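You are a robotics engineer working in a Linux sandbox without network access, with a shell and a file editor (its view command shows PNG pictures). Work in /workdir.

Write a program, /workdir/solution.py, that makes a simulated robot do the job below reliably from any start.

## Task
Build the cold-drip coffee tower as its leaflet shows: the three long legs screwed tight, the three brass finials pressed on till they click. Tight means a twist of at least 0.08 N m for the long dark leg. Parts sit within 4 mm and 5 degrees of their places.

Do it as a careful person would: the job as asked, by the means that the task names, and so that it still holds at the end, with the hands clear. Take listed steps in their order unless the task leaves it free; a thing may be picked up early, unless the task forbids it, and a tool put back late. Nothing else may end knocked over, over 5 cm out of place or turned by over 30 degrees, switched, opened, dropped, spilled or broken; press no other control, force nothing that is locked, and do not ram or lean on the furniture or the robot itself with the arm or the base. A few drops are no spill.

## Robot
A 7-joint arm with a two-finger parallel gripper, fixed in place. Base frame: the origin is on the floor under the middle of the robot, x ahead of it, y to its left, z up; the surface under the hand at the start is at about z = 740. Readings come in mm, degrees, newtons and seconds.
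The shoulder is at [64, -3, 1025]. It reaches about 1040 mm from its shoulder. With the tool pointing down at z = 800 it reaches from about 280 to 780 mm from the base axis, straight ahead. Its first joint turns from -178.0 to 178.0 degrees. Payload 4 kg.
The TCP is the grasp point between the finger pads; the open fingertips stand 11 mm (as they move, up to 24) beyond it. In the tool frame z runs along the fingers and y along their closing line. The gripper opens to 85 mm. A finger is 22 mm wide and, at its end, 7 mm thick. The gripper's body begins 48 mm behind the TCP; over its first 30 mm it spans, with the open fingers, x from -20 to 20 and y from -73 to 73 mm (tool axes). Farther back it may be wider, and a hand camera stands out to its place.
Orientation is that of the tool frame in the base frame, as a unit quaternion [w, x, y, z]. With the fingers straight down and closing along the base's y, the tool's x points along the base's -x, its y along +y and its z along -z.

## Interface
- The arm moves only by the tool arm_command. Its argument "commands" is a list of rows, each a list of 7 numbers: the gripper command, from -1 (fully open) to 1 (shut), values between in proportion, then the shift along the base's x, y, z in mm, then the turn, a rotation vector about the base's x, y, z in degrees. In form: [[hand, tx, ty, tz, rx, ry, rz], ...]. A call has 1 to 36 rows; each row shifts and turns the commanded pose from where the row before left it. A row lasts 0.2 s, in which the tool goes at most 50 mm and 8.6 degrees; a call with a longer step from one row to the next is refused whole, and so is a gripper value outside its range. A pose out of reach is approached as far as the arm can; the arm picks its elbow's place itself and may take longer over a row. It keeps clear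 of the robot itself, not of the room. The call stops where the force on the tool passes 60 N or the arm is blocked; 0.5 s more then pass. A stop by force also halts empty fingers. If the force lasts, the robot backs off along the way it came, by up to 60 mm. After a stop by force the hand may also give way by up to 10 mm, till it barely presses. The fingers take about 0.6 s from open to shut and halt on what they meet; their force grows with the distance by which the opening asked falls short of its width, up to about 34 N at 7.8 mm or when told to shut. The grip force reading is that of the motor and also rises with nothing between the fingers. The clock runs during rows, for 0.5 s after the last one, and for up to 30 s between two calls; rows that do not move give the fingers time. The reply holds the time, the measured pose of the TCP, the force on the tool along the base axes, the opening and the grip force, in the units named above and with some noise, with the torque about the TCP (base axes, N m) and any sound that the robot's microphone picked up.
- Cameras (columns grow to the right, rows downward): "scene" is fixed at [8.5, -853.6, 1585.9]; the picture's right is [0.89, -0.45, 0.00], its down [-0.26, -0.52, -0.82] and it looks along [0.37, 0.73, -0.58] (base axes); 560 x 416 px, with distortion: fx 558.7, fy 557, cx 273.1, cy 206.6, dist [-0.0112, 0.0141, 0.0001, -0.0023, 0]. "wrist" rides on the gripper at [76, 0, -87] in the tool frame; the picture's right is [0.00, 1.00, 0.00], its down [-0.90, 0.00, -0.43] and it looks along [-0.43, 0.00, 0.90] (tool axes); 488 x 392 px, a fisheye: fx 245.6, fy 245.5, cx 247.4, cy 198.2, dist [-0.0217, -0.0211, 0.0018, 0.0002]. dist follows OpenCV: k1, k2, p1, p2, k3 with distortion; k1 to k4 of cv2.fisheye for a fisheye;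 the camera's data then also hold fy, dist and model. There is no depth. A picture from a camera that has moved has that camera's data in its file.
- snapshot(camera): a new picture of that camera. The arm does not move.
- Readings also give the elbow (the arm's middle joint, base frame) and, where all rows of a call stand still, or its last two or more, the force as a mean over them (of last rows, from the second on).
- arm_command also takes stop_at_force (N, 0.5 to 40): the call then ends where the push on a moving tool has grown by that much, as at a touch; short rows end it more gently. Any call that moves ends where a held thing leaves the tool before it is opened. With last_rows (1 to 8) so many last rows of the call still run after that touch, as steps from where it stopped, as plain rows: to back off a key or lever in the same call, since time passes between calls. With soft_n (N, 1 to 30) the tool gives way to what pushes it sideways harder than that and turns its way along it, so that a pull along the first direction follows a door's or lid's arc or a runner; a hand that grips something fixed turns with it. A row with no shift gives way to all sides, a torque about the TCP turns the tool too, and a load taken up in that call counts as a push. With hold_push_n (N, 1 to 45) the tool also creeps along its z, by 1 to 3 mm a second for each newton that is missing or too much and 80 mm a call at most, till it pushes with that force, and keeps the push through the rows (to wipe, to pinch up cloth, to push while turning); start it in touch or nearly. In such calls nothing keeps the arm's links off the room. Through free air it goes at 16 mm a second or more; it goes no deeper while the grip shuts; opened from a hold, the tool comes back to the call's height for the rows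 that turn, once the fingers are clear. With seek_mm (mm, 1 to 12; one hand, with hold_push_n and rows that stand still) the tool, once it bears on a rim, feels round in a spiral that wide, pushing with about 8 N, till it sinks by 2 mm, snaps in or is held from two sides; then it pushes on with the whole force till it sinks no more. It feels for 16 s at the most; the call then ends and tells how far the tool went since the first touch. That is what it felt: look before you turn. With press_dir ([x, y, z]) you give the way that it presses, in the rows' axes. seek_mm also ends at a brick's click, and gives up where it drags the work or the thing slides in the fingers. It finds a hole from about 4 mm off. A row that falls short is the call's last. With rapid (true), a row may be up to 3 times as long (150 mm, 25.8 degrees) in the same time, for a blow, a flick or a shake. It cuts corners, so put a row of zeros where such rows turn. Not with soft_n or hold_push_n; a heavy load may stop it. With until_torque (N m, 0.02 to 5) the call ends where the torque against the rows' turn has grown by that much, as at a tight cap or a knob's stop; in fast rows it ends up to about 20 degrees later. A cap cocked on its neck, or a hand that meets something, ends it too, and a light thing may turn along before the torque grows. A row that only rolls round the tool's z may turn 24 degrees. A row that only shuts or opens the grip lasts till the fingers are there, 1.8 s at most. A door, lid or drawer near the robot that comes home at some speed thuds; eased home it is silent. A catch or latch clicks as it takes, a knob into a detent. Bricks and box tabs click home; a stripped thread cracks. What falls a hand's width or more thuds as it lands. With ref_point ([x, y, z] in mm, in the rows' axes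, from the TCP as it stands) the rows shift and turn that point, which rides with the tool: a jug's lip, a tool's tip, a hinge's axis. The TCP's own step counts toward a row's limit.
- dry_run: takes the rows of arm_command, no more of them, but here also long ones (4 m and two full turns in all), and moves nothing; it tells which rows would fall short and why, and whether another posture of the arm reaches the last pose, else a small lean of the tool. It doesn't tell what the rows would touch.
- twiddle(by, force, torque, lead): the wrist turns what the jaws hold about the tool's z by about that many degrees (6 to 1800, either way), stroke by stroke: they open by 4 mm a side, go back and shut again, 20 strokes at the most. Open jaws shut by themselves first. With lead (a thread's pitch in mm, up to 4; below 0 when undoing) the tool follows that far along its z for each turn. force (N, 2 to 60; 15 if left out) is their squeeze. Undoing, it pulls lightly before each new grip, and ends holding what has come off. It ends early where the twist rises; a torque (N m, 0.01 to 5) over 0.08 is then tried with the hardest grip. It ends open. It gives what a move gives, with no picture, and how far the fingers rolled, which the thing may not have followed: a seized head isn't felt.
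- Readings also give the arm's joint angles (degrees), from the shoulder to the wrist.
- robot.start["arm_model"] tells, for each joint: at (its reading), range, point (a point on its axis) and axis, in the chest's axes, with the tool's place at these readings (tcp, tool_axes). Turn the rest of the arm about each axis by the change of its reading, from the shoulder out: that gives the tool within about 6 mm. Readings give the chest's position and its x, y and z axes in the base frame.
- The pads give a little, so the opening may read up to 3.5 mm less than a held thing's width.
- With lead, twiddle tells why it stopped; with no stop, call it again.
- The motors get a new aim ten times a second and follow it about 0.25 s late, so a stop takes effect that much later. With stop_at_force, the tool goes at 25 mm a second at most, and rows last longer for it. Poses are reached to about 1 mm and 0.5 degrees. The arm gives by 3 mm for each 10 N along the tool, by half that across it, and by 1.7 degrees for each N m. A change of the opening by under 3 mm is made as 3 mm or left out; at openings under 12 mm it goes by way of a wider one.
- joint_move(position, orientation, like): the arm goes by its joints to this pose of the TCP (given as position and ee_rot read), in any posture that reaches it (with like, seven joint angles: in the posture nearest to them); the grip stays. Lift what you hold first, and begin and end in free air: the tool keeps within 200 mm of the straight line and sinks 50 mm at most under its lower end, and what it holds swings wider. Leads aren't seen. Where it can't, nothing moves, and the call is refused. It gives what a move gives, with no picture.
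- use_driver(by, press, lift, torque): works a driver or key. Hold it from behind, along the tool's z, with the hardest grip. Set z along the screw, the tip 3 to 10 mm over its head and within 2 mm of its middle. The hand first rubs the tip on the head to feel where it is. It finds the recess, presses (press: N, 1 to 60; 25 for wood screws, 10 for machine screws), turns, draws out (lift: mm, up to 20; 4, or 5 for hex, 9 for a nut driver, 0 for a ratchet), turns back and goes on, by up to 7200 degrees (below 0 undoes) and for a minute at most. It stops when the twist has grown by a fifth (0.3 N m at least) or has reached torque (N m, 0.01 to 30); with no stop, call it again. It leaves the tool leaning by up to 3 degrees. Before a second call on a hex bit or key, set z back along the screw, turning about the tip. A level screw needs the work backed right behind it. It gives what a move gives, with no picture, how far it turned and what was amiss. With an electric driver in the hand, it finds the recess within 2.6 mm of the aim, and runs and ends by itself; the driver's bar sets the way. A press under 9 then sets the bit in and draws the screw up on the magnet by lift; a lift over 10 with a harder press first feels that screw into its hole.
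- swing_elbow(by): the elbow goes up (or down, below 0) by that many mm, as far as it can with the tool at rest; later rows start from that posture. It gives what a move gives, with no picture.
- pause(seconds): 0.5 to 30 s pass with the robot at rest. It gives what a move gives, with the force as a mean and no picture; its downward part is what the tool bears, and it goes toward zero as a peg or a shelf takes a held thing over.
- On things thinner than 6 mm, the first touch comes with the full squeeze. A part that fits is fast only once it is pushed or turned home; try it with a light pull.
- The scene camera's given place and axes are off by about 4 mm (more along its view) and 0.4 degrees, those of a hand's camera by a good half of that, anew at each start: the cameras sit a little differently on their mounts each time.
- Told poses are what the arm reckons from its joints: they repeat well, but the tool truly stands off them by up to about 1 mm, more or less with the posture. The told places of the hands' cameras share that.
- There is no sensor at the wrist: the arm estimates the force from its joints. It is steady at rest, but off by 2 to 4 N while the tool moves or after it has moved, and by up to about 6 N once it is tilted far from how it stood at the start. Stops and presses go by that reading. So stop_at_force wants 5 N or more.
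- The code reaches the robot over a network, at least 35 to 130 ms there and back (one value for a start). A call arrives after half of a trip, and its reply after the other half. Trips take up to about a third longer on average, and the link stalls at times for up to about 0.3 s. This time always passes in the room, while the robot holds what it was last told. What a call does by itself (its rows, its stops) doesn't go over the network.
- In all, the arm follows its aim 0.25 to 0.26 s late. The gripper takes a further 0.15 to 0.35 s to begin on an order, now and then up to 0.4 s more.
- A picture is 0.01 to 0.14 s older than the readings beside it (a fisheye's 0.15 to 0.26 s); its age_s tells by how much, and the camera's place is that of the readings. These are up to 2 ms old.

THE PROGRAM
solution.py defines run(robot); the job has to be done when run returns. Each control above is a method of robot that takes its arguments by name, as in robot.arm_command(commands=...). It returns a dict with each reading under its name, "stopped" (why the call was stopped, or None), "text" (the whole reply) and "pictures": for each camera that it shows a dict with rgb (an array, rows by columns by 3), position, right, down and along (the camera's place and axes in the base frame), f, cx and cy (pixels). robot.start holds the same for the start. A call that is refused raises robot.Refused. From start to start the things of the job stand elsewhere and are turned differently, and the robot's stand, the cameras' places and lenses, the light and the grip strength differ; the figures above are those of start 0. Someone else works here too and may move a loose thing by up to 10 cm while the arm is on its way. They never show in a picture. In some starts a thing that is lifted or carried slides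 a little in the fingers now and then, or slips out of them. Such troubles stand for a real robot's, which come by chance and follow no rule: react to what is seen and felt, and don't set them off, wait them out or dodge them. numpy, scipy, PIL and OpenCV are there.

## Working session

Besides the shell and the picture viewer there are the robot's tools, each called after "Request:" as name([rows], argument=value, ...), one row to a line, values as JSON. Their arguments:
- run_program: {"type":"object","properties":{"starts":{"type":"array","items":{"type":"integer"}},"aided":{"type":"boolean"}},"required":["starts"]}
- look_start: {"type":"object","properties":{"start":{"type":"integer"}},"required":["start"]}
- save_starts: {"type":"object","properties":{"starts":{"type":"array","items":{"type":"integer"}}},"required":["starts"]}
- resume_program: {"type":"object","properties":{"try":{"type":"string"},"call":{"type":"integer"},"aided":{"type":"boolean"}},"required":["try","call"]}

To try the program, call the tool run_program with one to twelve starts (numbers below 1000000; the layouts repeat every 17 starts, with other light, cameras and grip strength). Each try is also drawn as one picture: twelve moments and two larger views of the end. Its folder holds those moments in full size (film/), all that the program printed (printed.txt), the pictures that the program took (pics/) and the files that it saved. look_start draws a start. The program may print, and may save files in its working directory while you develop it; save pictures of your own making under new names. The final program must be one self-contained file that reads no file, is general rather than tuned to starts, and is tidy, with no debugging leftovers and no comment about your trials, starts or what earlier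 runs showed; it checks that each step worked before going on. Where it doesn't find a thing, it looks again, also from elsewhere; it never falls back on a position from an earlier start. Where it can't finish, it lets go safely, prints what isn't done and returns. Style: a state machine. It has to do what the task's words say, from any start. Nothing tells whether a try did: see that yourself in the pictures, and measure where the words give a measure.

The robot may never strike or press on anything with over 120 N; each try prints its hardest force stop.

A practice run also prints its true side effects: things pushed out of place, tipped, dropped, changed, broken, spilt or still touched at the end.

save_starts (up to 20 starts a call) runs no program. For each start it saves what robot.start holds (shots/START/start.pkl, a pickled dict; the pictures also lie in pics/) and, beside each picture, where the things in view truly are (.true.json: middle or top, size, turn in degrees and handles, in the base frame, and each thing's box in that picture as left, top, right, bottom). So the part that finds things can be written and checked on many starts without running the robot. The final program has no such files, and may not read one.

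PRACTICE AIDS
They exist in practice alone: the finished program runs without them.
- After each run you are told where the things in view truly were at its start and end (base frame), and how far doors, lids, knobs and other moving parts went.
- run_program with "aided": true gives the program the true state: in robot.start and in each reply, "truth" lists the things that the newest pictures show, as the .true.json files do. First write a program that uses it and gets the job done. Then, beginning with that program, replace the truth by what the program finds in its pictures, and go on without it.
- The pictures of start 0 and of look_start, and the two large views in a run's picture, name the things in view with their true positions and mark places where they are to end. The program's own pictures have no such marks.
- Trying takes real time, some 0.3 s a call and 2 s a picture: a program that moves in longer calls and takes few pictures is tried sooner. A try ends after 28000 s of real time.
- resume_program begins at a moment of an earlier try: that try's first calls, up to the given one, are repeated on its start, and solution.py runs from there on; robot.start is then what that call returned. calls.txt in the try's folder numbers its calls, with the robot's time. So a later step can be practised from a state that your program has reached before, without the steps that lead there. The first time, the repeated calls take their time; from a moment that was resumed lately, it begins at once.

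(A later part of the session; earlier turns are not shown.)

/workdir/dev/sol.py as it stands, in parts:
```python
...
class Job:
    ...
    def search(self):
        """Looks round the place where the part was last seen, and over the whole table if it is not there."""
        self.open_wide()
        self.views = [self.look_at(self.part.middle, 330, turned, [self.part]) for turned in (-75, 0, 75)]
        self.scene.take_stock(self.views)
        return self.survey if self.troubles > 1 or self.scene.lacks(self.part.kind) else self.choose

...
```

Request:
run_program(starts=[19,23,24,30,32,35])

```text
start 19: the program ran to its end; ended at 1999 s after 1011 calls; force stops 0; side effects: none; picture: runs/036_start19/film.png
truly, at the start (base frame, mm): walnut plate middle [321.0, 504.0, 762.0], turned -88.0 degrees; walnut plate middle [491.0, 511.0, 762.0], turned -88.0 degrees; short black post middle [503.0, 36.0, 806.0], turned -85.0 degrees; short black post middle [508.0, -19.0, 806.0], turned -85.0 degrees; short black post middle [513.0, -73.0, 806.0], turned -85.0 degrees; red banded beaker middle [349.0, 135.0, 777.0], turned -174.0 degrees; red funnel lid middle [491.0, -185.0, 747.0], turned -5.0 degrees; green flanged cylinder middle [576.0, 379.0, 769.0], turned -114.0 degrees; stalked filter disc middle [326.0, -144.0, 775.0], turned 161.0 degrees; blue banded tank middle [307.0, 369.0, 780.0], turned 57.0 degrees; blue tank lid middle [732.0, -149.0, 747.0], turned -60.0 degrees; valve pin middle [400.0, -22.0, 804.0], turned -118.0 degrees; long dark leg middle [573.0, 42.0, 824.0], turned -85.0 degrees; brass finial middle [414.0, 52.0, 750.0], turned 39.0 degrees; long dark leg middle [578.0, -12.0, 824.0], turned -85.0 degrees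; brass finial middle [315.0, 274.0, 750.0], turned -146.0 degrees
truly, at the end (base frame, mm): walnut plate middle [486.0, 195.0, 975.0], turned -90.0 degrees; walnut plate middle [486.0, 195.0, 882.0], turned -90.0 degrees; short black post middle [533.0, 195.0, 938.0], turned -10.0 degrees; short black post middle [440.0, 135.0, 938.0], turned -10.0 degrees; short black post middle [439.0, 256.0, 938.0], turned -41.0 degrees; red banded beaker middle [475.0, 195.0, 800.0], turned 156.0 degrees; green flanged cylinder middle [474.0, 195.0, 895.0], turned -115.0 degrees; stalked filter disc middle [474.0, 193.0, 905.0], turned -139.0 degrees; blue banded tank middle [474.0, 195.0, 1003.0], turned 26.0 degrees; blue tank lid middle [473.0, 195.0, 1045.0], turned -15.0 degrees; valve pin middle [472.0, 195.0, 1017.0], turned -89.0 degrees; long dark leg middle [532.0, 195.0, 834.0], turned -115.0 degrees; brass finial middle [440.0, 135.0, 990.0], turned 69.0 degrees; long dark leg middle [440.0, 135.0, 834.0], turned -10.0 degrees; brass finial middle [439.0, 256.0, 990.0], turned -176.0 degrees; long dark leg middle [439.0, 255.0, 834.0], turned -55.0 degrees
the tower is built

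start 23: the program ran to its end; ended at 2569 s after 1280 calls; force stops 0; side effects: none; picture: runs/036_start23/film.png
truly, at the start (base frame, mm): walnut plate middle [453.0, 411.0, 762.0], turned -90.0 degrees; walnut plate middle [623.0, 410.0, 762.0], turned -90.0 degrees; short black post middle [582.0, -37.0, 806.0], turned -94.0 degrees; short black post middle [578.0, -92.0, 806.0], turned -94.0 degrees; short black post middle [575.0, -147.0, 806.0], turned -94.0 degrees; red banded beaker middle [516.0, 260.0, 777.0], turned -85.0 degrees; red funnel lid middle [450.0, -166.0, 747.0], turned 107.0 degrees; green flanged cylinder middle [411.0, 283.0, 769.0], turned -110.0 degrees; stalked filter disc middle [664.0, 49.0, 775.0], turned 22.0 degrees; blue banded tank middle [374.0, 123.0, 780.0], turned 113.0 degrees; blue tank lid middle [359.0, -257.0, 747.0], turned 112.0 degrees; valve pin middle [358.0, -102.0, 804.0], turned -98.0 degrees; long dark leg middle [652.0, -41.0, 824.0], turned -94.0 degrees; brass finial middle [578.0, -233.0, 750.0], turned 41.0 degrees; long dark leg middle [648.0, -96.0, 824.0], turned -94.0 degrees; brass finial middle [321.0, 4.0, 750.0], turned -171.0 degrees
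truly, at the end (base frame, mm): walnut plate middle [537.0, 95.0, 975.0], turned -90.0 degrees; walnut plate middle [537.0, 95.0, 882.0], turned -90.0 degrees; short black post middle [490.0, 35.0, 938.0], turned -34.0 degrees; short black post middle [490.0, 155.0, 938.0], turned -63.0 degrees; red banded beaker middle [526.0, 95.0, 800.0], turned -115.0 degrees; green flanged cylinder middle [524.0, 96.0, 895.0], turned -141.0 degrees; stalked filter disc middle [523.0, 96.0, 905.0], turned 16.0 degrees; blue banded tank middle [525.0, 95.0, 1003.0], turned 68.0 degrees; blue tank lid middle [525.0, 95.0, 1045.0], turned 171.0 degrees; valve pin middle [525.0, 95.0, 1017.0], turned -68.0 degrees; brass finial middle [490.0, 155.0, 990.0], turned 86.0 degrees; long dark leg middle [490.0, 35.0, 834.0], turned -33.0 degrees; brass finial middle [490.0, 35.0, 990.0], turned -171.0 degrees; long dark leg middle [490.0, 155.0, 834.0], turned -64.0 degrees; brass finial middle [583.0, 96.0, 990.0], turned -131.0 degrees; drip tower base middle [537.0, 95.0, 757.0], turned -90.0 degrees
trouble with part 8: the arm was stopped on its way: stopped in row 4: the held thing left the tool; the commanded pose is now the measured one
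trouble with part 8: the filter disc has slipped out of the fingers
the tower is built

start 24: the program ran to its end; ended at 1972 s after 959 calls; force stops 0; side effects: none; picture: runs/036_start24/film.png
truly, at the start (base frame, mm): walnut plate middle [428.0, 517.0, 762.0], turned -93.0 degrees; walnut plate middle [598.0, 508.0, 762.0], turned -93.0 degrees; short black post middle [524.0, 40.0, 806.0], turned -96.0 degrees; short black post middle [518.0, -15.0, 806.0], turned -96.0 degrees; short black post middle [512.0, -70.0, 806.0], turned -96.0 degrees; red banded beaker middle [632.0, 222.0, 777.0], turned -8.0 degrees; red funnel lid middle [430.0, -77.0, 747.0], turned 155.0 degrees; green flanged cylinder middle [383.0, 336.0, 769.0], turned 164.0 degrees; stalked filter disc middle [695.0, 4.0, 775.0], turned -104.0 degrees; blue banded tank middle [281.0, 386.0, 780.0], turned 122.0 degrees; blue tank lid middle [331.0, -64.0, 747.0], turned -11.0 degrees; valve pin middle [365.0, 23.0, 804.0], turned -100.0 degrees; long dark leg middle [594.0, 32.0, 824.0], turned -96.0 degrees; brass finial middle [502.0, -138.0, 750.0], turned -163.0 degrees; long dark leg middle [588.0, -23.0, 824.0], turned -96.0 degrees; brass finial middle [343.0, 212.0, 750.0], turned 43.0 degrees
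truly, at the end (base frame, mm): walnut plate middle [488.0, 195.0, 882.0], turned -90.0 degrees; walnut plate middle [487.0, 195.0, 975.0], turned -91.0 degrees; short black post middle [440.0, 136.0, 938.0], turned -140.0 degrees; short black post middle [441.0, 256.0, 938.0], turned -51.0 degrees; red banded beaker middle [476.0, 195.0, 800.0], turned -23.0 degrees; green flanged cylinder middle [476.0, 195.0, 895.0], turned 134.0 degrees; stalked filter disc middle [475.0, 195.0, 905.0], turned -74.0 degrees; blue banded tank middle [475.0, 195.0, 1003.0], turned 92.0 degrees; blue tank lid middle [475.0, 195.0, 1045.0], turned 4.0 degrees; valve pin middle [475.0, 195.0, 1017.0], turned -71.0 degrees; brass finial middle [440.0, 136.0, 990.0], turned -73.0 degrees; long dark leg middle [440.0, 135.0, 834.0], turned -141.0 degrees; brass finial middle [533.0, 195.0, 990.0], turned -3.0 degrees; long dark leg middle [441.0, 255.0, 834.0], turned -51.0 degrees; brass finial middle [441.0, 256.0, 990.0], turned -131.0 degrees; wooden needle stand middle [364.0, 23.0, 775.0], turned -100.0 degrees
the tower is built

start 30: the program ran to its end; ended at 2039 s after 1001 calls; force stops 0; side effects: none; picture: runs/036_start30/film.png
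truly, at the start (base frame, mm): walnut plate middle [423.0, 458.0, 762.0], turned -88.0 degrees; walnut plate middle [593.0, 463.0, 762.0], turned -88.0 degrees; short black post middle [538.0, 2.0, 806.0], turned -85.0 degrees; short black post middle [543.0, -53.0, 806.0], turned -85.0 degrees; short black post middle [549.0, -107.0, 806.0], turned -85.0 degrees; red banded beaker middle [570.0, 314.0, 777.0], turned -40.0 degrees; red funnel lid middle [756.0, -85.0, 747.0], turned -83.0 degrees; green flanged cylinder middle [412.0, 290.0, 769.0], turned 90.0 degrees; stalked filter disc middle [488.0, -188.0, 775.0], turned -71.0 degrees; blue banded tank middle [394.0, 180.0, 780.0], turned -88.0 degrees; blue tank lid middle [417.0, -107.0, 747.0], turned -7.0 degrees; valve pin middle [382.0, 3.0, 804.0], turned -104.0 degrees; long dark leg middle [608.0, 9.0, 824.0], turned -85.0 degrees; brass finial middle [717.0, 59.0, 750.0], turned -152.0 degrees; long dark leg middle [613.0, -46.0, 824.0], turned -85.0 degrees; brass finial middle [451.0, 26.0, 750.0], turned 23.0 degrees
truly, at the end (base frame, mm): walnut plate middle [537.0, 145.0, 975.0], turned -90.0 degrees; walnut plate middle [537.0, 145.0, 882.0], turned -90.0 degrees; short black post middle [490.0, 85.0, 938.0], turned -9.0 degrees; short black post middle [490.0, 205.0, 938.0], turned -40.0 degrees; red banded beaker middle [526.0, 145.0, 800.0], turned -69.0 degrees; green flanged cylinder middle [527.0, 145.0, 895.0], turned 61.0 degrees; stalked filter disc middle [526.0, 145.0, 905.0], turned -25.0 degrees; blue banded tank middle [526.0, 145.0, 1003.0], turned 152.0 degrees; blue tank lid middle [527.0, 144.0, 1045.0], turned 26.0 degrees; valve pin middle [526.0, 144.0, 1017.0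], turned -110.0 degrees; brass finial middle [583.0, 145.0, 990.0], turned -137.0 degrees; long dark leg middle [490.0, 85.0, 834.0], turned -24.0 degrees; brass finial middle [490.0, 85.0, 990.0], turned 114.0 degrees; long dark leg middle [490.0, 205.0, 834.0], turned -39.0 degrees; brass finial middle [490.0, 205.0, 990.0], turned -89.0 degrees; wooden needle stand middle [382.0, 3.0, 775.0], turned -104.0 degrees
the tower is built

start 32: the program ran to its end; ended at 1966 s after 1021 calls; force stops 0; side effects: none; picture: runs/036_start32/film.png
truly, at the start (base frame, mm): walnut plate middle [465.0, 505.0, 762.0], turned -89.0 degrees; walnut plate middle [635.0, 508.0, 762.0], turned -89.0 degrees; short black post middle [595.0, 4.0, 806.0], turned -79.0 degrees; short black post middle [606.0, -50.0, 806.0], turned -79.0 degrees; short black post middle [617.0, -104.0, 806.0], turned -79.0 degrees; red banded beaker middle [479.0, 374.0, 777.0], turned 79.0 degrees; red funnel lid middle [508.0, -158.0, 747.0], turned -132.0 degrees; green flanged cylinder middle [399.0, 120.0, 769.0], turned -50.0 degrees; stalked filter disc middle [724.0, 163.0, 775.0], turned -105.0 degrees; blue banded tank middle [378.0, 334.0, 780.0], turned -29.0 degrees; blue tank lid middle [403.0, -77.0, 747.0], turned -40.0 degrees; valve pin middle [510.0, -64.0, 804.0], turned -104.0 degrees; long dark leg middle [664.0, 18.0, 824.0], turned -79.0 degrees; brass finial middle [437.0, -166.0, 750.0], turned 72.0 degrees; long dark leg middle [675.0, -36.0, 824.0], turned -79.0 degrees; brass finial middle [726.0, 82.0, 750.0], turned -121.0 degrees
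truly, at the end (base frame, mm): walnut plate middle [587.0, 195.0, 975.0], turned -90.0 degrees; walnut plate middle [587.0, 195.0, 882.0], turned -90.0 degrees; short black post middle [540.0, 135.0, 938.0], turned -18.0 degrees; short black post middle [541.0, 255.0, 938.0], turned -33.0 degrees; red banded beaker middle [576.0, 195.0, 800.0], turned 34.0 degrees; green flanged cylinder middle [577.0, 194.0, 895.0], turned -50.0 degrees; blue banded tank middle [576.0, 195.0, 1003.0], turned -59.0 degrees; blue tank lid middle [576.0, 195.0, 1045.0], turned 5.0 degrees; valve pin middle [576.0, 195.0, 1017.0], turned -43.0 degrees; brass finial middle [541.0, 255.0, 990.0], turned 133.0 degrees; long dark leg middle [540.0, 135.0, 834.0], turned -18.0 degrees; brass finial middle [634.0, 195.0, 990.0], turned -76.0 degrees; long dark leg middle [541.0, 255.0, 834.0], turned -34.0 degrees; brass finial middle [540.0, 135.0, 990.0], turned 54.0 degrees; wooden needle stand middle [510.0, -64.0, 775.0], turned -104.0 degrees; drip tower base middle [587.0, 195.0, 757.0], turned -90.0 degrees
the tower is built

start 35: the program ran to its end; ended at 2070 s after 1004 calls; force stops 0; side effects: none; picture: runs/036_start35/film.png
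truly, at the start (base frame, mm): walnut plate middle [420.0, 397.0, 762.0], turned -88.0 degrees; walnut plate middle [590.0, 403.0, 762.0], turned -88.0 degrees; short black post middle [565.0, -48.0, 806.0], turned -88.0 degrees; short black post middle [567.0, -103.0, 806.0], turned -88.0 degrees; short black post middle [569.0, -158.0, 806.0], turned -88.0 degrees; red banded beaker middle [398.0, 38.0, 777.0], turned 177.0 degrees; red funnel lid middle [337.0, -281.0, 747.0], turned 66.0 degrees; green flanged cylinder middle [693.0, 248.0, 769.0], turned -39.0 degrees; stalked filter disc middle [364.0, -112.0, 775.0], turned -173.0 degrees; blue banded tank middle [394.0, 251.0, 780.0], turned 169.0 degrees; blue tank lid middle [725.0, -128.0, 747.0], turned 26.0 degrees; valve pin middle [454.0, -81.0, 804.0], turned -99.0 degrees; long dark leg middle [634.0, -46.0, 824.0], turned -88.0 degrees; brass finial middle [340.0, 113.0, 750.0], turned -139.0 degrees; long dark leg middle [637.0, -101.0, 824.0], turned -88.0 degrees; brass finial middle [432.0, -223.0, 750.0], turned 161.0 degrees
truly, at the end (base frame, mm): walnut plate middle [537.0, 96.0, 975.0], turned -90.0 degrees; walnut plate middle [537.0, 96.0, 882.0], turned -90.0 degrees; short black post middle [490.0, 35.0, 938.0], turned -27.0 degrees; short black post middle [490.0, 155.0, 938.0], turned -58.0 degrees; red banded beaker middle [525.0, 96.0, 800.0], turned 147.0 degrees; red funnel lid middle [525.0, 96.0, 839.0], turned 111.0 degrees; green flanged cylinder middle [526.0, 96.0, 895.0], turned -54.0 degrees; stalked filter disc middle [526.0, 97.0, 905.0], turned -143.0 degrees; blue banded tank middle [526.0, 96.0, 1003.0], turned 154.0 degrees; blue tank lid middle [526.0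, 97.0, 1045.0], turned 56.0 degrees; valve pin middle [527.0, 97.0, 1017.0], turned -69.0 degrees; brass finial middle [490.0, 35.0, 990.0], turned -153.0 degrees; long dark leg middle [490.0, 35.0, 834.0], turned -27.0 degrees; brass finial middle [490.0, 155.0, 990.0], turned -157.0 degrees; long dark leg middle [490.0, 155.0, 834.0], turned -58.0 degrees; brass finial middle [583.0, 95.0, 990.0], turned 93.0 degrees
the tower is built
```

```bash
cd /workdir; ls runs/036_start23/film | tail -4; cat > dev/ends.py <<'E'
import sys,glob,re,cv2,numpy as np
rows=[]
for run in sys.argv[1:]:
    F=sorted((int(re.search(r'(\d+)_wrist',f)[1]),f) for f in glob.glob(f'/workdir/runs/{run}/pics/*_wrist.png'))
    fs=sorted(glob.glob(f'/workdir/runs/{run}/film/*')); sc=[f for f in fs if 'wrist' not in f][-1]
    a=cv2.imread(sc); a=cv2.resize(a,(560,416))[60:330,150:420]; a=cv2.resize(a,(540,540),interpolation=cv2.INTER_CUBIC)
    b=cv2.resize(cv2.imread(F[-1][1])[110:290,157:337],(300,300),interpolation=cv2.INTER_CUBIC)
    b=np.vstack([b,np.zeros((240,300,3),np.uint8)]); im=np.hstack([a,b]); cv2.putText(im,run,(545,330),0,.8,(0,255,255),2); rows.append(im)
while len(rows)%2: rows.append(rows[0]*0)
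cv2.imwrite('/workdir/tmp/a.png',np.vstack([np.hstack(rows[i:i+2]) for i in range(0,len(rows),2)]))
E
python dev/ends.py 036_start19 036_start23 036_start24 036_start30 036_start32 036_start35
```

```text
08_1583s.png
09_1858s.png
10_2286s.png
11_2569s.png
```

View /workdir/tmp/a.png

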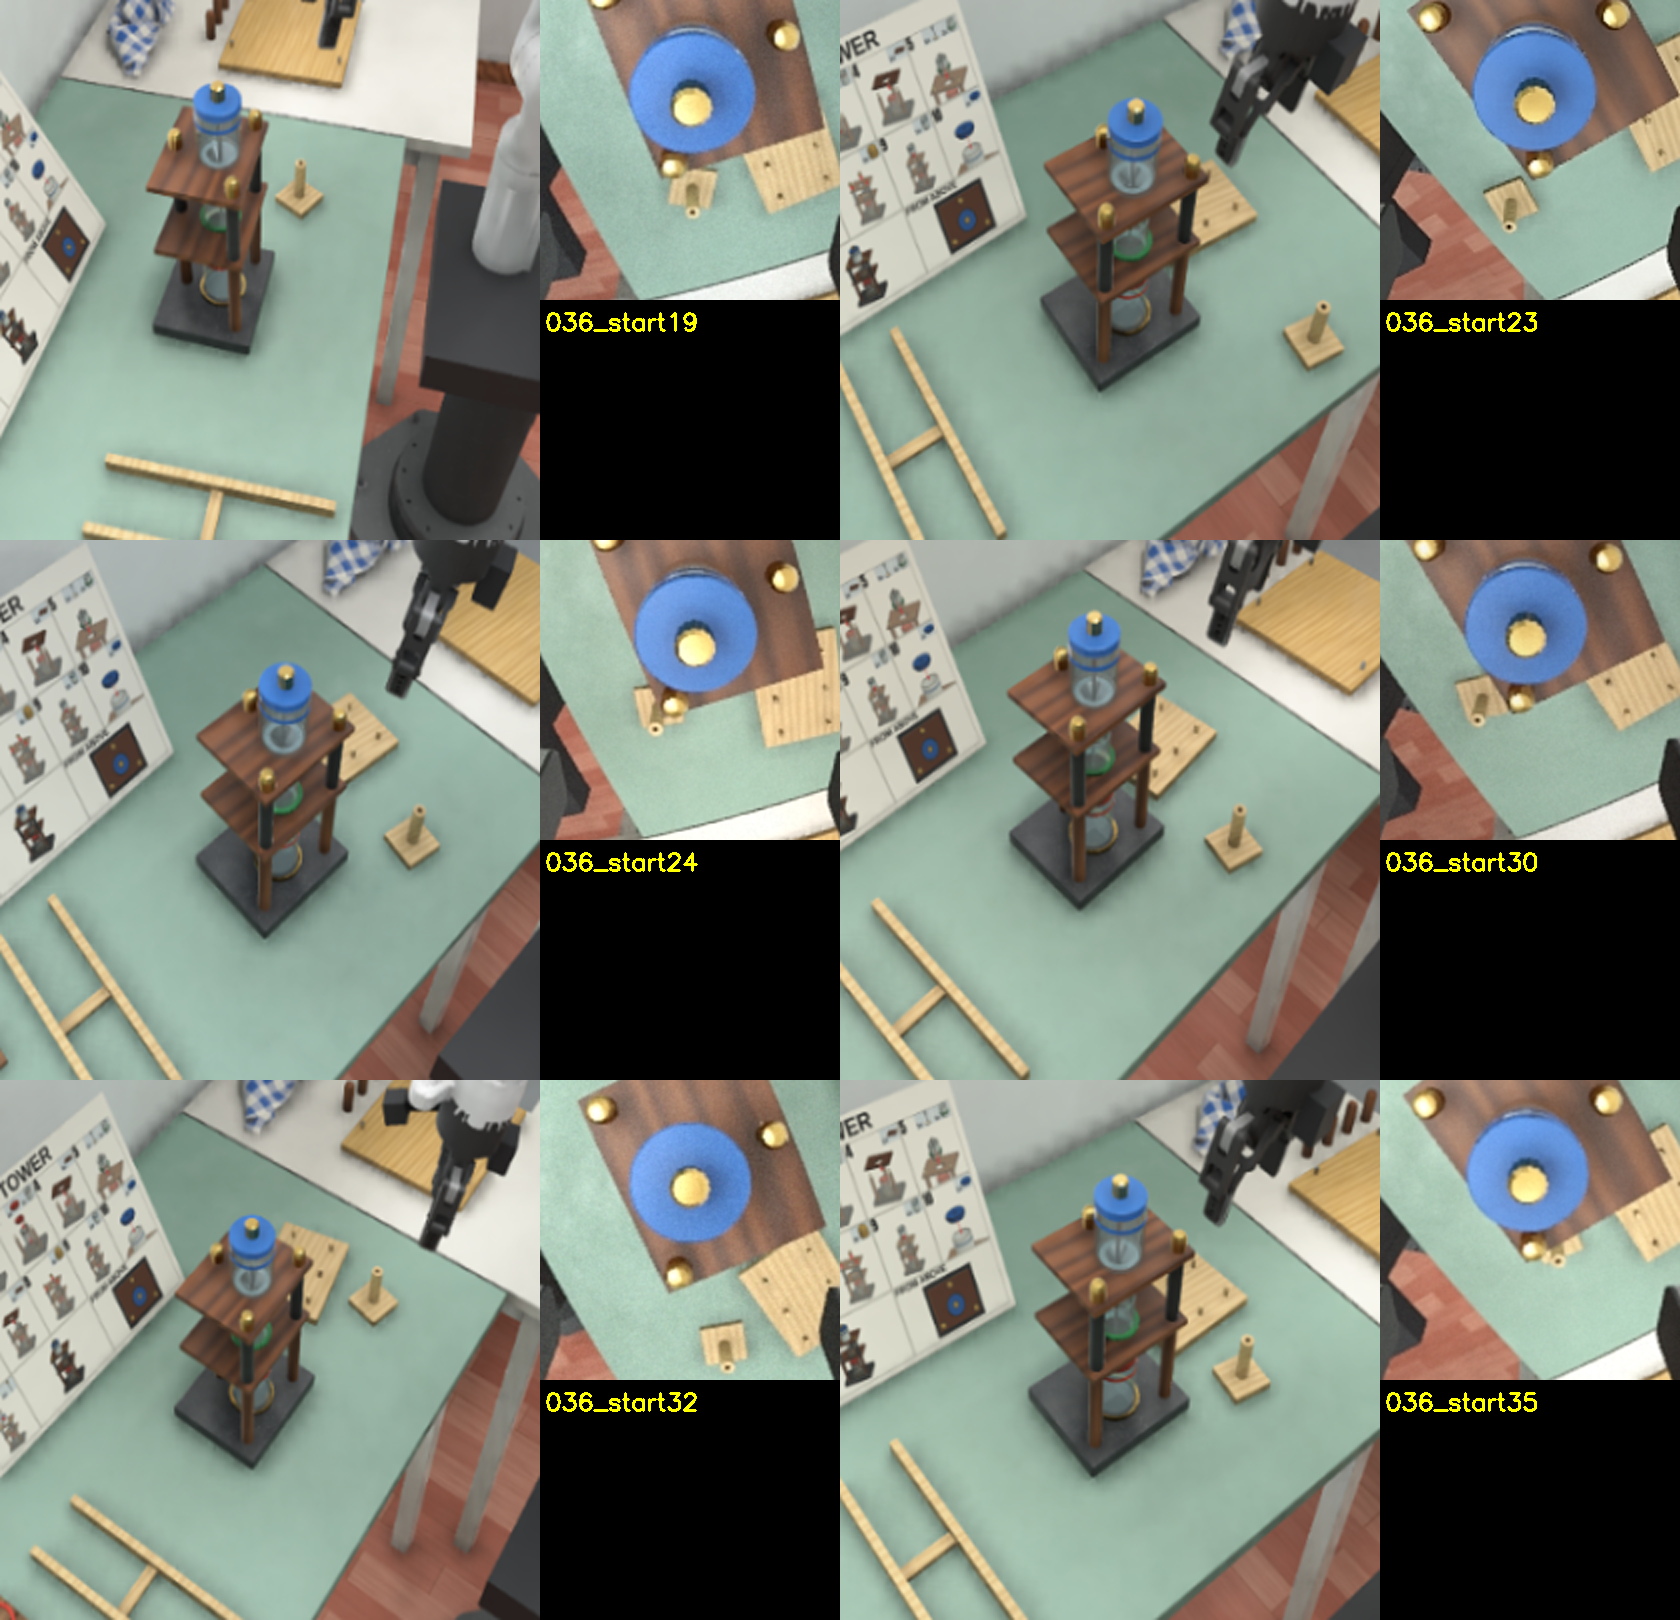

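```bash
cd /workdir; ls; wc -l solution.py; md5sum solution.py; ls tries 2>/dev/null | tail -20
```

```text
dev
pics
runs
shots
solution.py
src
start0
tmp
2102 solution.py
698e0e100d468c3209b3f6c1297b3a60  solution.py
```

Request:
run_program(starts=[44,37,39,42,46,50])

```text
start 44: the program ran to its end; ended at 2230 s after 1126 calls; force stops 0; side effects: none; picture: runs/037_start44/film.png
truly, at the start (base frame, mm): walnut plate middle [507.0, 436.0, 762.0], turned -99.0 degrees; walnut plate middle [675.0, 410.0, 762.0], turned -99.0 degrees; short black post middle [660.0, -50.0, 806.0], turned -90.0 degrees; short black post middle [660.0, -105.0, 806.0], turned -90.0 degrees; short black post middle [660.0, -160.0, 806.0], turned -90.0 degrees; red banded beaker middle [680.0, 272.0, 777.0], turned -114.0 degrees; red funnel lid middle [827.0, -256.0, 747.0], turned 87.0 degrees; green flanged cylinder middle [494.0, 99.0, 769.0], turned -50.0 degrees; stalked filter disc middle [833.0, 15.0, 775.0], turned 110.0 degrees; blue banded tank middle [484.0, 1.0, 780.0], turned -134.0 degrees; blue tank lid middle [529.0, -300.0, 747.0], turned -13.0 degrees; valve pin middle [525.0, -103.0, 804.0], turned -104.0 degrees; long dark leg middle [730.0, -50.0, 824.0], turned -90.0 degrees; brass finial middle [536.0, -214.0, 750.0], turned -85.0 degrees; long dark leg middle [730.0, -105.0, 824.0], turned -90.0 degrees; brass finial middle [696.0, -248.0, 750.0], turned 125.0 degrees
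truly, at the end (base frame, mm): walnut plate middle [637.0, 96.0, 975.0], turned -90.0 degrees; walnut plate middle [637.0, 96.0, 882.0], turned -90.0 degrees; short black post middle [683.0, 96.0, 938.0], turned -14.0 degrees; short black post middle [591.0, 36.0, 938.0], turned -29.0 degrees; short black post middle [590.0, 155.0, 938.0], turned -61.0 degrees; red banded beaker middle [625.0, 96.0, 800.0], turned 126.0 degrees; green flanged cylinder middle [627.0, 96.0, 895.0], turned -95.0 degrees; stalked filter disc middle [627.0, 97.0, 905.0], turned 125.0 degrees; blue banded tank middle [626.0, 96.0, 1003.0], turned -89.0 degrees; blue tank lid middle [626.0, 96.0, 1045.0], turned 32.0 degrees; valve pin middle [626.0, 96.0, 1017.0], turned -104.0 degrees; long dark leg middle [683.0, 96.0, 834.0], turned -14.0 degrees; brass finial middle [591.0, 36.0, 990.0], turned -54.0 degrees; long dark leg middle [590.0, 35.0, 834.0], turned -29.0 degrees; brass finial middle [590.0, 155.0, 990.0], turned 156.0 degrees; long dark leg middle [590.0, 155.0, 834.0], turned -60.0 degrees
trouble with part 5: the arm was stopped on its way: stopped in row 5: the held thing left the tool; the commanded pose is now the measured one
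trouble with part 17: the arm was stopped on its way: stopped in row 5: the held thing left the tool; the commanded pose is now the measured one
the tower is built

start 37: the program ran to its end; ended at 2104 s after 1056 calls; force stops 0; side effects: none; picture: runs/037_start37/film.png
truly, at the start (base frame, mm): walnut plate middle [462.0, 553.0, 762.0], turned -91.0 degrees; walnut plate middle [632.0, 550.0, 762.0], turned -91.0 degrees; short black post middle [592.0, 135.0, 806.0], turned -84.0 degrees; short black post middle [597.0, 81.0, 806.0], turned -84.0 degrees; short black post middle [603.0, 26.0, 806.0], turned -84.0 degrees; red banded beaker middle [463.0, 424.0, 777.0], turned 179.0 degrees; red funnel lid middle [398.0, -58.0, 747.0], turned -87.0 degrees; green flanged cylinder middle [422.0, 185.0, 769.0], turned -99.0 degrees; stalked filter disc middle [507.0, 64.0, 775.0], turned -122.0 degrees; blue banded tank middle [410.0, 284.0, 780.0], turned 158.0 degrees; blue tank lid middle [682.0, -64.0, 747.0], turned 143.0 degrees; valve pin middle [412.0, 70.0, 804.0], turned -97.0 degrees; long dark leg middle [662.0, 142.0, 824.0], turned -84.0 degrees; brass finial middle [814.0, 160.0, 750.0], turned 113.0 degrees; long dark leg middle [667.0, 88.0, 824.0], turned -84.0 degrees; brass finial middle [748.0, 343.0, 750.0], turned -172.0 degrees
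truly, at the end (base frame, mm): walnut plate middle [587.0, 297.0, 975.0], turned -90.0 degrees; walnut plate middle [587.0, 296.0, 882.0], turned -90.0 degrees; short black post middle [633.0, 296.0, 938.0], turned -9.0 degrees; short black post middle [540.0, 236.0, 938.0], turned -128.0 degrees; short black post middle [540.0, 356.0, 938.0], turned -50.0 degrees; red banded beaker middle [575.0, 296.0, 800.0], turned 131.0 degrees; green flanged cylinder middle [575.0, 295.0, 895.0], turned -129.0 degrees; stalked filter disc middle [575.0, 296.0, 905.0], turned -107.0 degrees; blue banded tank middle [576.0, 297.0, 1003.0], turned 144.0 degrees; blue tank lid middle [576.0, 297.0, 1045.0], turned 172.0 degrees; valve pin middle [577.0, 297.0, 1017.0], turned -21.0 degrees; long dark leg middle [633.0, 296.0, 834.0], turned -114.0 degrees; brass finial middle [540.0, 356.0, 990.0], turned 130.0 degrees; long dark leg middle [540.0, 236.0, 834.0], turned -121.0 degrees; brass finial middle [633.0, 296.0, 990.0], turned 173.0 degrees; long dark leg middle [540.0, 356.0, 834.0], turned -53.0 degrees
the tower is built

start 39: the program ran to its end; ended at 1947 s after 958 calls; force stops 0; side effects: none; picture: runs/037_start39/film.png
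truly, at the start (base frame, mm): walnut plate middle [378.0, 504.0, 762.0], turned -86.0 degrees; walnut plate middle [548.0, 515.0, 762.0], turned -86.0 degrees; short black post middle [513.0, 13.0, 806.0], turned -91.0 degrees; short black post middle [512.0, -42.0, 806.0], turned -91.0 degrees; short black post middle [510.0, -97.0, 806.0], turned -91.0 degrees; red banded beaker middle [503.0, 360.0, 777.0], turned 71.0 degrees; red funnel lid middle [350.0, 118.0, 747.0], turned 116.0 degrees; green flanged cylinder middle [399.0, 209.0, 769.0], turned 8.0 degrees; stalked filter disc middle [596.0, -169.0, 775.0], turned -166.0 degrees; blue banded tank middle [409.0, 356.0, 780.0], turned 162.0 degrees; blue tank lid middle [425.0, -150.0, 747.0], turned -87.0 degrees; valve pin middle [413.0, 1.0, 804.0], turned -63.0 degrees; long dark leg middle [582.0, 12.0, 824.0], turned -91.0 degrees; brass finial middle [429.0, 144.0, 750.0], turned -75.0 degrees; long dark leg middle [581.0, -43.0, 824.0], turned -91.0 degrees; brass finial middle [321.0, -139.0, 750.0], turned -115.0 degrees
truly, at the end (base frame, mm): walnut plate middle [537.0, 196.0, 975.0], turned -90.0 degrees; walnut plate middle [537.0, 195.0, 882.0], turned -90.0 degrees; short black post middle [491.0, 135.0, 938.0], turned -16.0 degrees; short black post middle [490.0, 256.0, 938.0], turned -46.0 degrees; red banded beaker middle [526.0, 195.0, 800.0], turned 27.0 degrees; green flanged cylinder middle [526.0, 195.0, 895.0], turned -52.0 degrees; blue banded tank middle [526.0, 196.0, 1003.0], turned 147.0 degrees; blue tank lid middle [526.0, 195.0, 1045.0], turned -42.0 degrees; valve pin middle [526.0, 195.0, 1017.0], turned -47.0 degrees; brass finial middle [491.0, 135.0, 990.0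], turned -151.0 degrees; long dark leg middle [490.0, 135.0, 834.0], turned -16.0 degrees; brass finial middle [490.0, 256.0, 990.0], turned -25.0 degrees; long dark leg middle [490.0, 255.0, 834.0], turned -46.0 degrees; brass finial middle [583.0, 195.0, 990.0], turned -73.0 degrees; wooden needle stand middle [414.0, 1.0, 775.0], turned -63.0 degrees; drip tower base middle [537.0, 195.0, 757.0], turned -90.0 degrees
the tower is built

start 42: the program ran to its end; ended at 3713 s after 1792 calls; force stops 0; side effects: tower finial on the floor; picture: runs/037_start42/film.png
truly, at the start (base frame, mm): walnut plate middle [706.0, 111.0, 762.0], turned -133.0 degrees; walnut plate middle [830.0, -5.0, 762.0], turned -133.0 degrees; short black post middle [493.0, -284.0, 806.0], turned -130.0 degrees; short black post middle [458.0, -326.0, 806.0], turned -130.0 degrees; short black post middle [423.0, -368.0, 806.0], turned -130.0 degrees; red banded beaker middle [406.0, -168.0, 777.0], turned -152.0 degrees; red funnel lid middle [616.0, -525.0, 747.0], turned -114.0 degrees; green flanged cylinder middle [660.0, -31.0, 769.0], turned 23.0 degrees; stalked filter disc middle [424.0, -497.0, 775.0], turned 6.0 degrees; blue banded tank middle [471.0, -42.0, 780.0], turned -38.0 degrees; blue tank lid middle [256.0, -405.0, 747.0], turned 131.0 degrees; valve pin middle [309.0, -219.0, 804.0], turned -158.0 degrees; long dark leg middle [547.0, -328.0, 824.0], turned -130.0 degrees; brass finial middle [506.0, -108.0, 750.0], turned -148.0 degrees; long dark leg middle [512.0, -371.0, 824.0], turned -130.0 degrees; brass finial middle [587.0, -441.0, 750.0], turned 12.0 degrees
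truly, at the end (base frame, mm): walnut plate middle [588.0, -171.0, 975.0], turned -135.0 degrees; walnut plate middle [588.0, -172.0, 882.0], turned -135.0 degrees; short black post middle [621.0, -204.0, 938.0], turned -175.0 degrees; short black post middle [513.0, -180.0, 938.0], turned -39.0 degrees; short black post middle [598.0, -96.0, 938.0], turned -99.0 degrees; red banded beaker middle [580.0, -163.0, 800.0], turned -167.0 degrees; green flanged cylinder middle [580.0, -163.0, 895.0], turned 8.0 degrees; stalked filter disc middle [581.0, -163.0, 905.0], turned 51.0 degrees; blue banded tank middle [467.0, -37.0, 780.0], turned -20.0 degrees; blue tank lid middle [256.0, -405.0, 747.0], turned 131.0 degrees; valve pin middle [309.0, -219.0, 804.0], turned -158.0 degrees; long dark leg middle [621.0, -204.0, 834.0], turned -160.0 degrees; brass finial middle [621.0, -204.0, 990.0], turned -167.0 degrees; long dark leg middle [513.0, -181.0, 834.0], turned -160.0 degrees; brass finial middle [513.0, -180.0, 990.0], turned 42.0 degrees; long dark leg middle [598.0, -96.0, 834.0], turned -96.0 degrees
trouble with part 13: the arm was stopped on its way: stopped in row 5: the held thing left the tool; the commanded pose is now the measured one
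trouble with part 13: the brass finial is not where it was
trouble with part 13: the brass finial is not where it was
trouble with part 13: the arm was stopped on its way: stopped in row 5: the held thing left the tool; the commanded pose is now the measured one
trouble with part 14: the brass finial is not where it was
trouble with part 15: no brass finial is to be seen
trouble with part 15: no brass finial is to be seen
trouble with part 15: no brass finial is to be seen
trouble with part 15: no brass finial is to be seen
trouble with part 15: no brass finial is to be seen
trouble with part 15: no brass finial is to be seen
trouble with part 15: no brass finial is to be seen
trouble with part 15: no brass finial is to be seen
trouble with part 15: no brass finial is to be seen
trouble with part 15: no brass finial is to be seen
trouble with part 15: no brass finial is to be seen
trouble with part 15: no brass finial is to be seen
trouble with part 15: no brass finial is to be seen
not done: brass finial, blue banded tank, blue lid, valve pin

start 46: the program ran to its end; ended at 2008 s after 1020 calls; force stops 0; side effects: none; picture: runs/037_start46/film.png
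truly, at the start (base frame, mm): walnut plate middle [487.0, 544.0, 762.0], turned -99.0 degrees; walnut plate middle [654.0, 517.0, 762.0], turned -99.0 degrees; short black post middle [658.0, 46.0, 806.0], turned -91.0 degrees; short black post middle [657.0, -9.0, 806.0], turned -91.0 degrees; short black post middle [656.0, -64.0, 806.0], turned -91.0 degrees; red banded beaker middle [716.0, 353.0, 777.0], turned 172.0 degrees; red funnel lid middle [687.0, -216.0, 747.0], turned -84.0 degrees; green flanged cylinder middle [487.0, 132.0, 769.0], turned 10.0 degrees; stalked filter disc middle [580.0, -138.0, 775.0], turned -33.0 degrees; blue banded tank middle [488.0, 302.0, 780.0], turned 53.0 degrees; blue tank lid middle [551.0, -59.0, 747.0], turned -12.0 degrees; valve pin middle [455.0, 16.0, 804.0], turned -71.0 degrees; long dark leg middle [728.0, 45.0, 824.0], turned -91.0 degrees; brass finial middle [415.0, -116.0, 750.0], turned 34.0 degrees; long dark leg middle [727.0, -10.0, 824.0], turned -91.0 degrees; brass finial middle [783.0, 237.0, 750.0], turned -39.0 degrees
truly, at the end (base frame, mm): walnut plate middle [636.0, 195.0, 975.0], turned -90.0 degrees; walnut plate middle [637.0, 194.0, 882.0], turned -90.0 degrees; short black post middle [590.0, 134.0, 938.0], turned -15.0 degrees; short black post middle [590.0, 254.0, 938.0], turned -61.0 degrees; red banded beaker middle [625.0, 194.0, 800.0], turned -53.0 degrees; green flanged cylinder middle [626.0, 194.0, 895.0], turned -36.0 degrees; stalked filter disc middle [626.0, 193.0, 905.0], turned -2.0 degrees; blue banded tank middle [625.0, 194.0, 1003.0], turned 38.0 degrees; blue tank lid middle [625.0, 193.0, 1045.0], turned 48.0 degrees; valve pin middle [626.0, 193.0, 1017.0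], turned -100.0 degrees; brass finial middle [590.0, 254.0, 990.0], turned 79.0 degrees; long dark leg middle [590.0, 135.0, 834.0], turned -15.0 degrees; brass finial middle [683.0, 195.0, 990.0], turned -84.0 degrees; long dark leg middle [590.0, 255.0, 834.0], turned -61.0 degrees; brass finial middle [590.0, 134.0, 990.0], turned -88.0 degrees; wooden needle stand middle [455.0, 16.0, 775.0], turned -71.0 degrees
the tower is built

start 50: the program ran to its end; ended at 2027 s after 1041 calls; force stops 0; side effects: none; picture: runs/037_start50/film.png
truly, at the start (base frame, mm): walnut plate middle [460.0, 587.0, 762.0], turned -101.0 degrees; walnut plate middle [626.0, 553.0, 762.0], turned -101.0 degrees; short black post middle [591.0, 81.0, 806.0], turned -93.0 degrees; short black post middle [589.0, 26.0, 806.0], turned -93.0 degrees; short black post middle [586.0, -29.0, 806.0], turned -93.0 degrees; red banded beaker middle [656.0, 407.0, 777.0], turned -154.0 degrees; red funnel lid middle [426.0, 93.0, 747.0], turned -167.0 degrees; green flanged cylinder middle [421.0, 413.0, 769.0], turned 152.0 degrees; stalked filter disc middle [704.0, 188.0, 775.0], turned 0.0 degrees; blue banded tank middle [379.0, 265.0, 780.0], turned 108.0 degrees; blue tank lid middle [498.0, -117.0, 747.0], turned -133.0 degrees; valve pin middle [443.0, -19.0, 804.0], turned -116.0 degrees; long dark leg middle [661.0, 78.0, 824.0], turned -93.0 degrees; brass finial middle [658.0, 267.0, 750.0], turned 48.0 degrees; long dark leg middle [658.0, 23.0, 824.0], turned -93.0 degrees; brass finial middle [753.0, -96.0, 750.0], turned -24.0 degrees
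truly, at the end (base frame, mm): walnut plate middle [537.0, 245.0, 975.0], turned -90.0 degrees; walnut plate middle [537.0, 245.0, 882.0], turned -90.0 degrees; short black post middle [583.0, 245.0, 938.0], turned -138.0 degrees; short black post middle [490.0, 185.0, 938.0], turned -123.0 degrees; short black post middle [490.0, 305.0, 938.0], turned -62.0 degrees; red banded beaker middle [526.0, 245.0, 800.0], turned -49.0 degrees; green flanged cylinder middle [525.0, 245.0, 895.0], turned 137.0 degrees; blue banded tank middle [525.0, 245.0, 1003.0], turned 63.0 degrees; blue tank lid middle [526.0, 244.0, 1045.0], turned -87.0 degrees; valve pin middle [526.0, 245.0, 1017.0], turned -85.0 degrees; long dark leg middle [583.0, 245.0, 834.0], turned -123.0 degrees; brass finial middle [583.0, 245.0, 990.0], turned 152.0 degrees; long dark leg middle [490.0, 185.0, 834.0], turned -122.0 degrees; brass finial middle [490.0, 305.0, 990.0], turned 21.0 degrees; long dark leg middle [490.0, 305.0, 834.0], turned -63.0 degrees; brass finial middle [490.0, 185.0, 990.0], turned 16.0 degrees
the tower is built
```

```bash
cd /workdir; cat dev/ends.py; python dev/ends.py 037_start44 037_start37 037_start39 037_start42 037_start46 037_start50; cat runs/037_start42/printed.txt; ls runs/037_start42; ls runs/037_start42/pics | wc -l
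```

```text
import sys,glob,re,cv2,numpy as np
rows=[]
for run in sys.argv[1:]:
    F=sorted((int(re.search(r'(\d+)_wrist',f)[1]),f) for f in glob.glob(f'/workdir/runs/{run}/pics/*_wrist.png'))
    fs=sorted(glob.glob(f'/workdir/runs/{run}/film/*')); sc=[f for f in fs if 'wrist' not in f][-1]
    a=cv2.imread(sc); a=cv2.resize(a,(560,416))[60:330,150:420]; a=cv2.resize(a,(540,540),interpolation=cv2.INTER_CUBIC)
    b=cv2.resize(cv2.imread(F[-1][1])[110:290,157:337],(300,300),interpolation=cv2.INTER_CUBIC)
    b=np.vstack([b,np.zeros((240,300,3),np.uint8)]); im=np.hstack([a,b]); cv2.putText(im,run,(545,330),0,.8,(0,255,255),2); rows.append(im)
while len(rows)%2: rows.append(rows[0]*0)
cv2.imwrite('/workdir/tmp/a.png',np.vstack([np.hstack(rows[i:i+2]) for i in range(0,len(rows),2)]))
trouble with part 13: the arm was stopped on its way: stopped in row 5: the held thing left the tool; the commanded pose is now the measured one
trouble with part 13: the brass finial is not where it was
trouble with part 13: the brass finial is not where it was
trouble with part 13: the arm was stopped on its way: stopped in row 5: the held thing left the tool; the commanded pose is now the measured one
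trouble with part 14: the brass finial is not where it was
trouble with part 15: no brass finial is to be seen
trouble with part 15: no brass finial is to be seen
trouble with part 15: no brass finial is to be seen
trouble with part 15: no brass finial is to be seen
trouble with part 15: no brass finial is to be seen
trouble with part 15: no brass finial is to be seen
trouble with part 15: no brass finial is to be seen
trouble with part 15: no brass finial is to be seen
trouble with part 15: no brass finial is to be seen
trouble with part 15: no brass finial is to be seen
trouble with part 15: no brass finial is to be seen
trouble with part 15: no brass finial is to be seen
trouble with part 15: no brass finial is to be seen
not done: brass finial, blue banded tank, blue lid, valve pin
calls.txt
film
film.png
pics
printed.txt
solution.py
726
```

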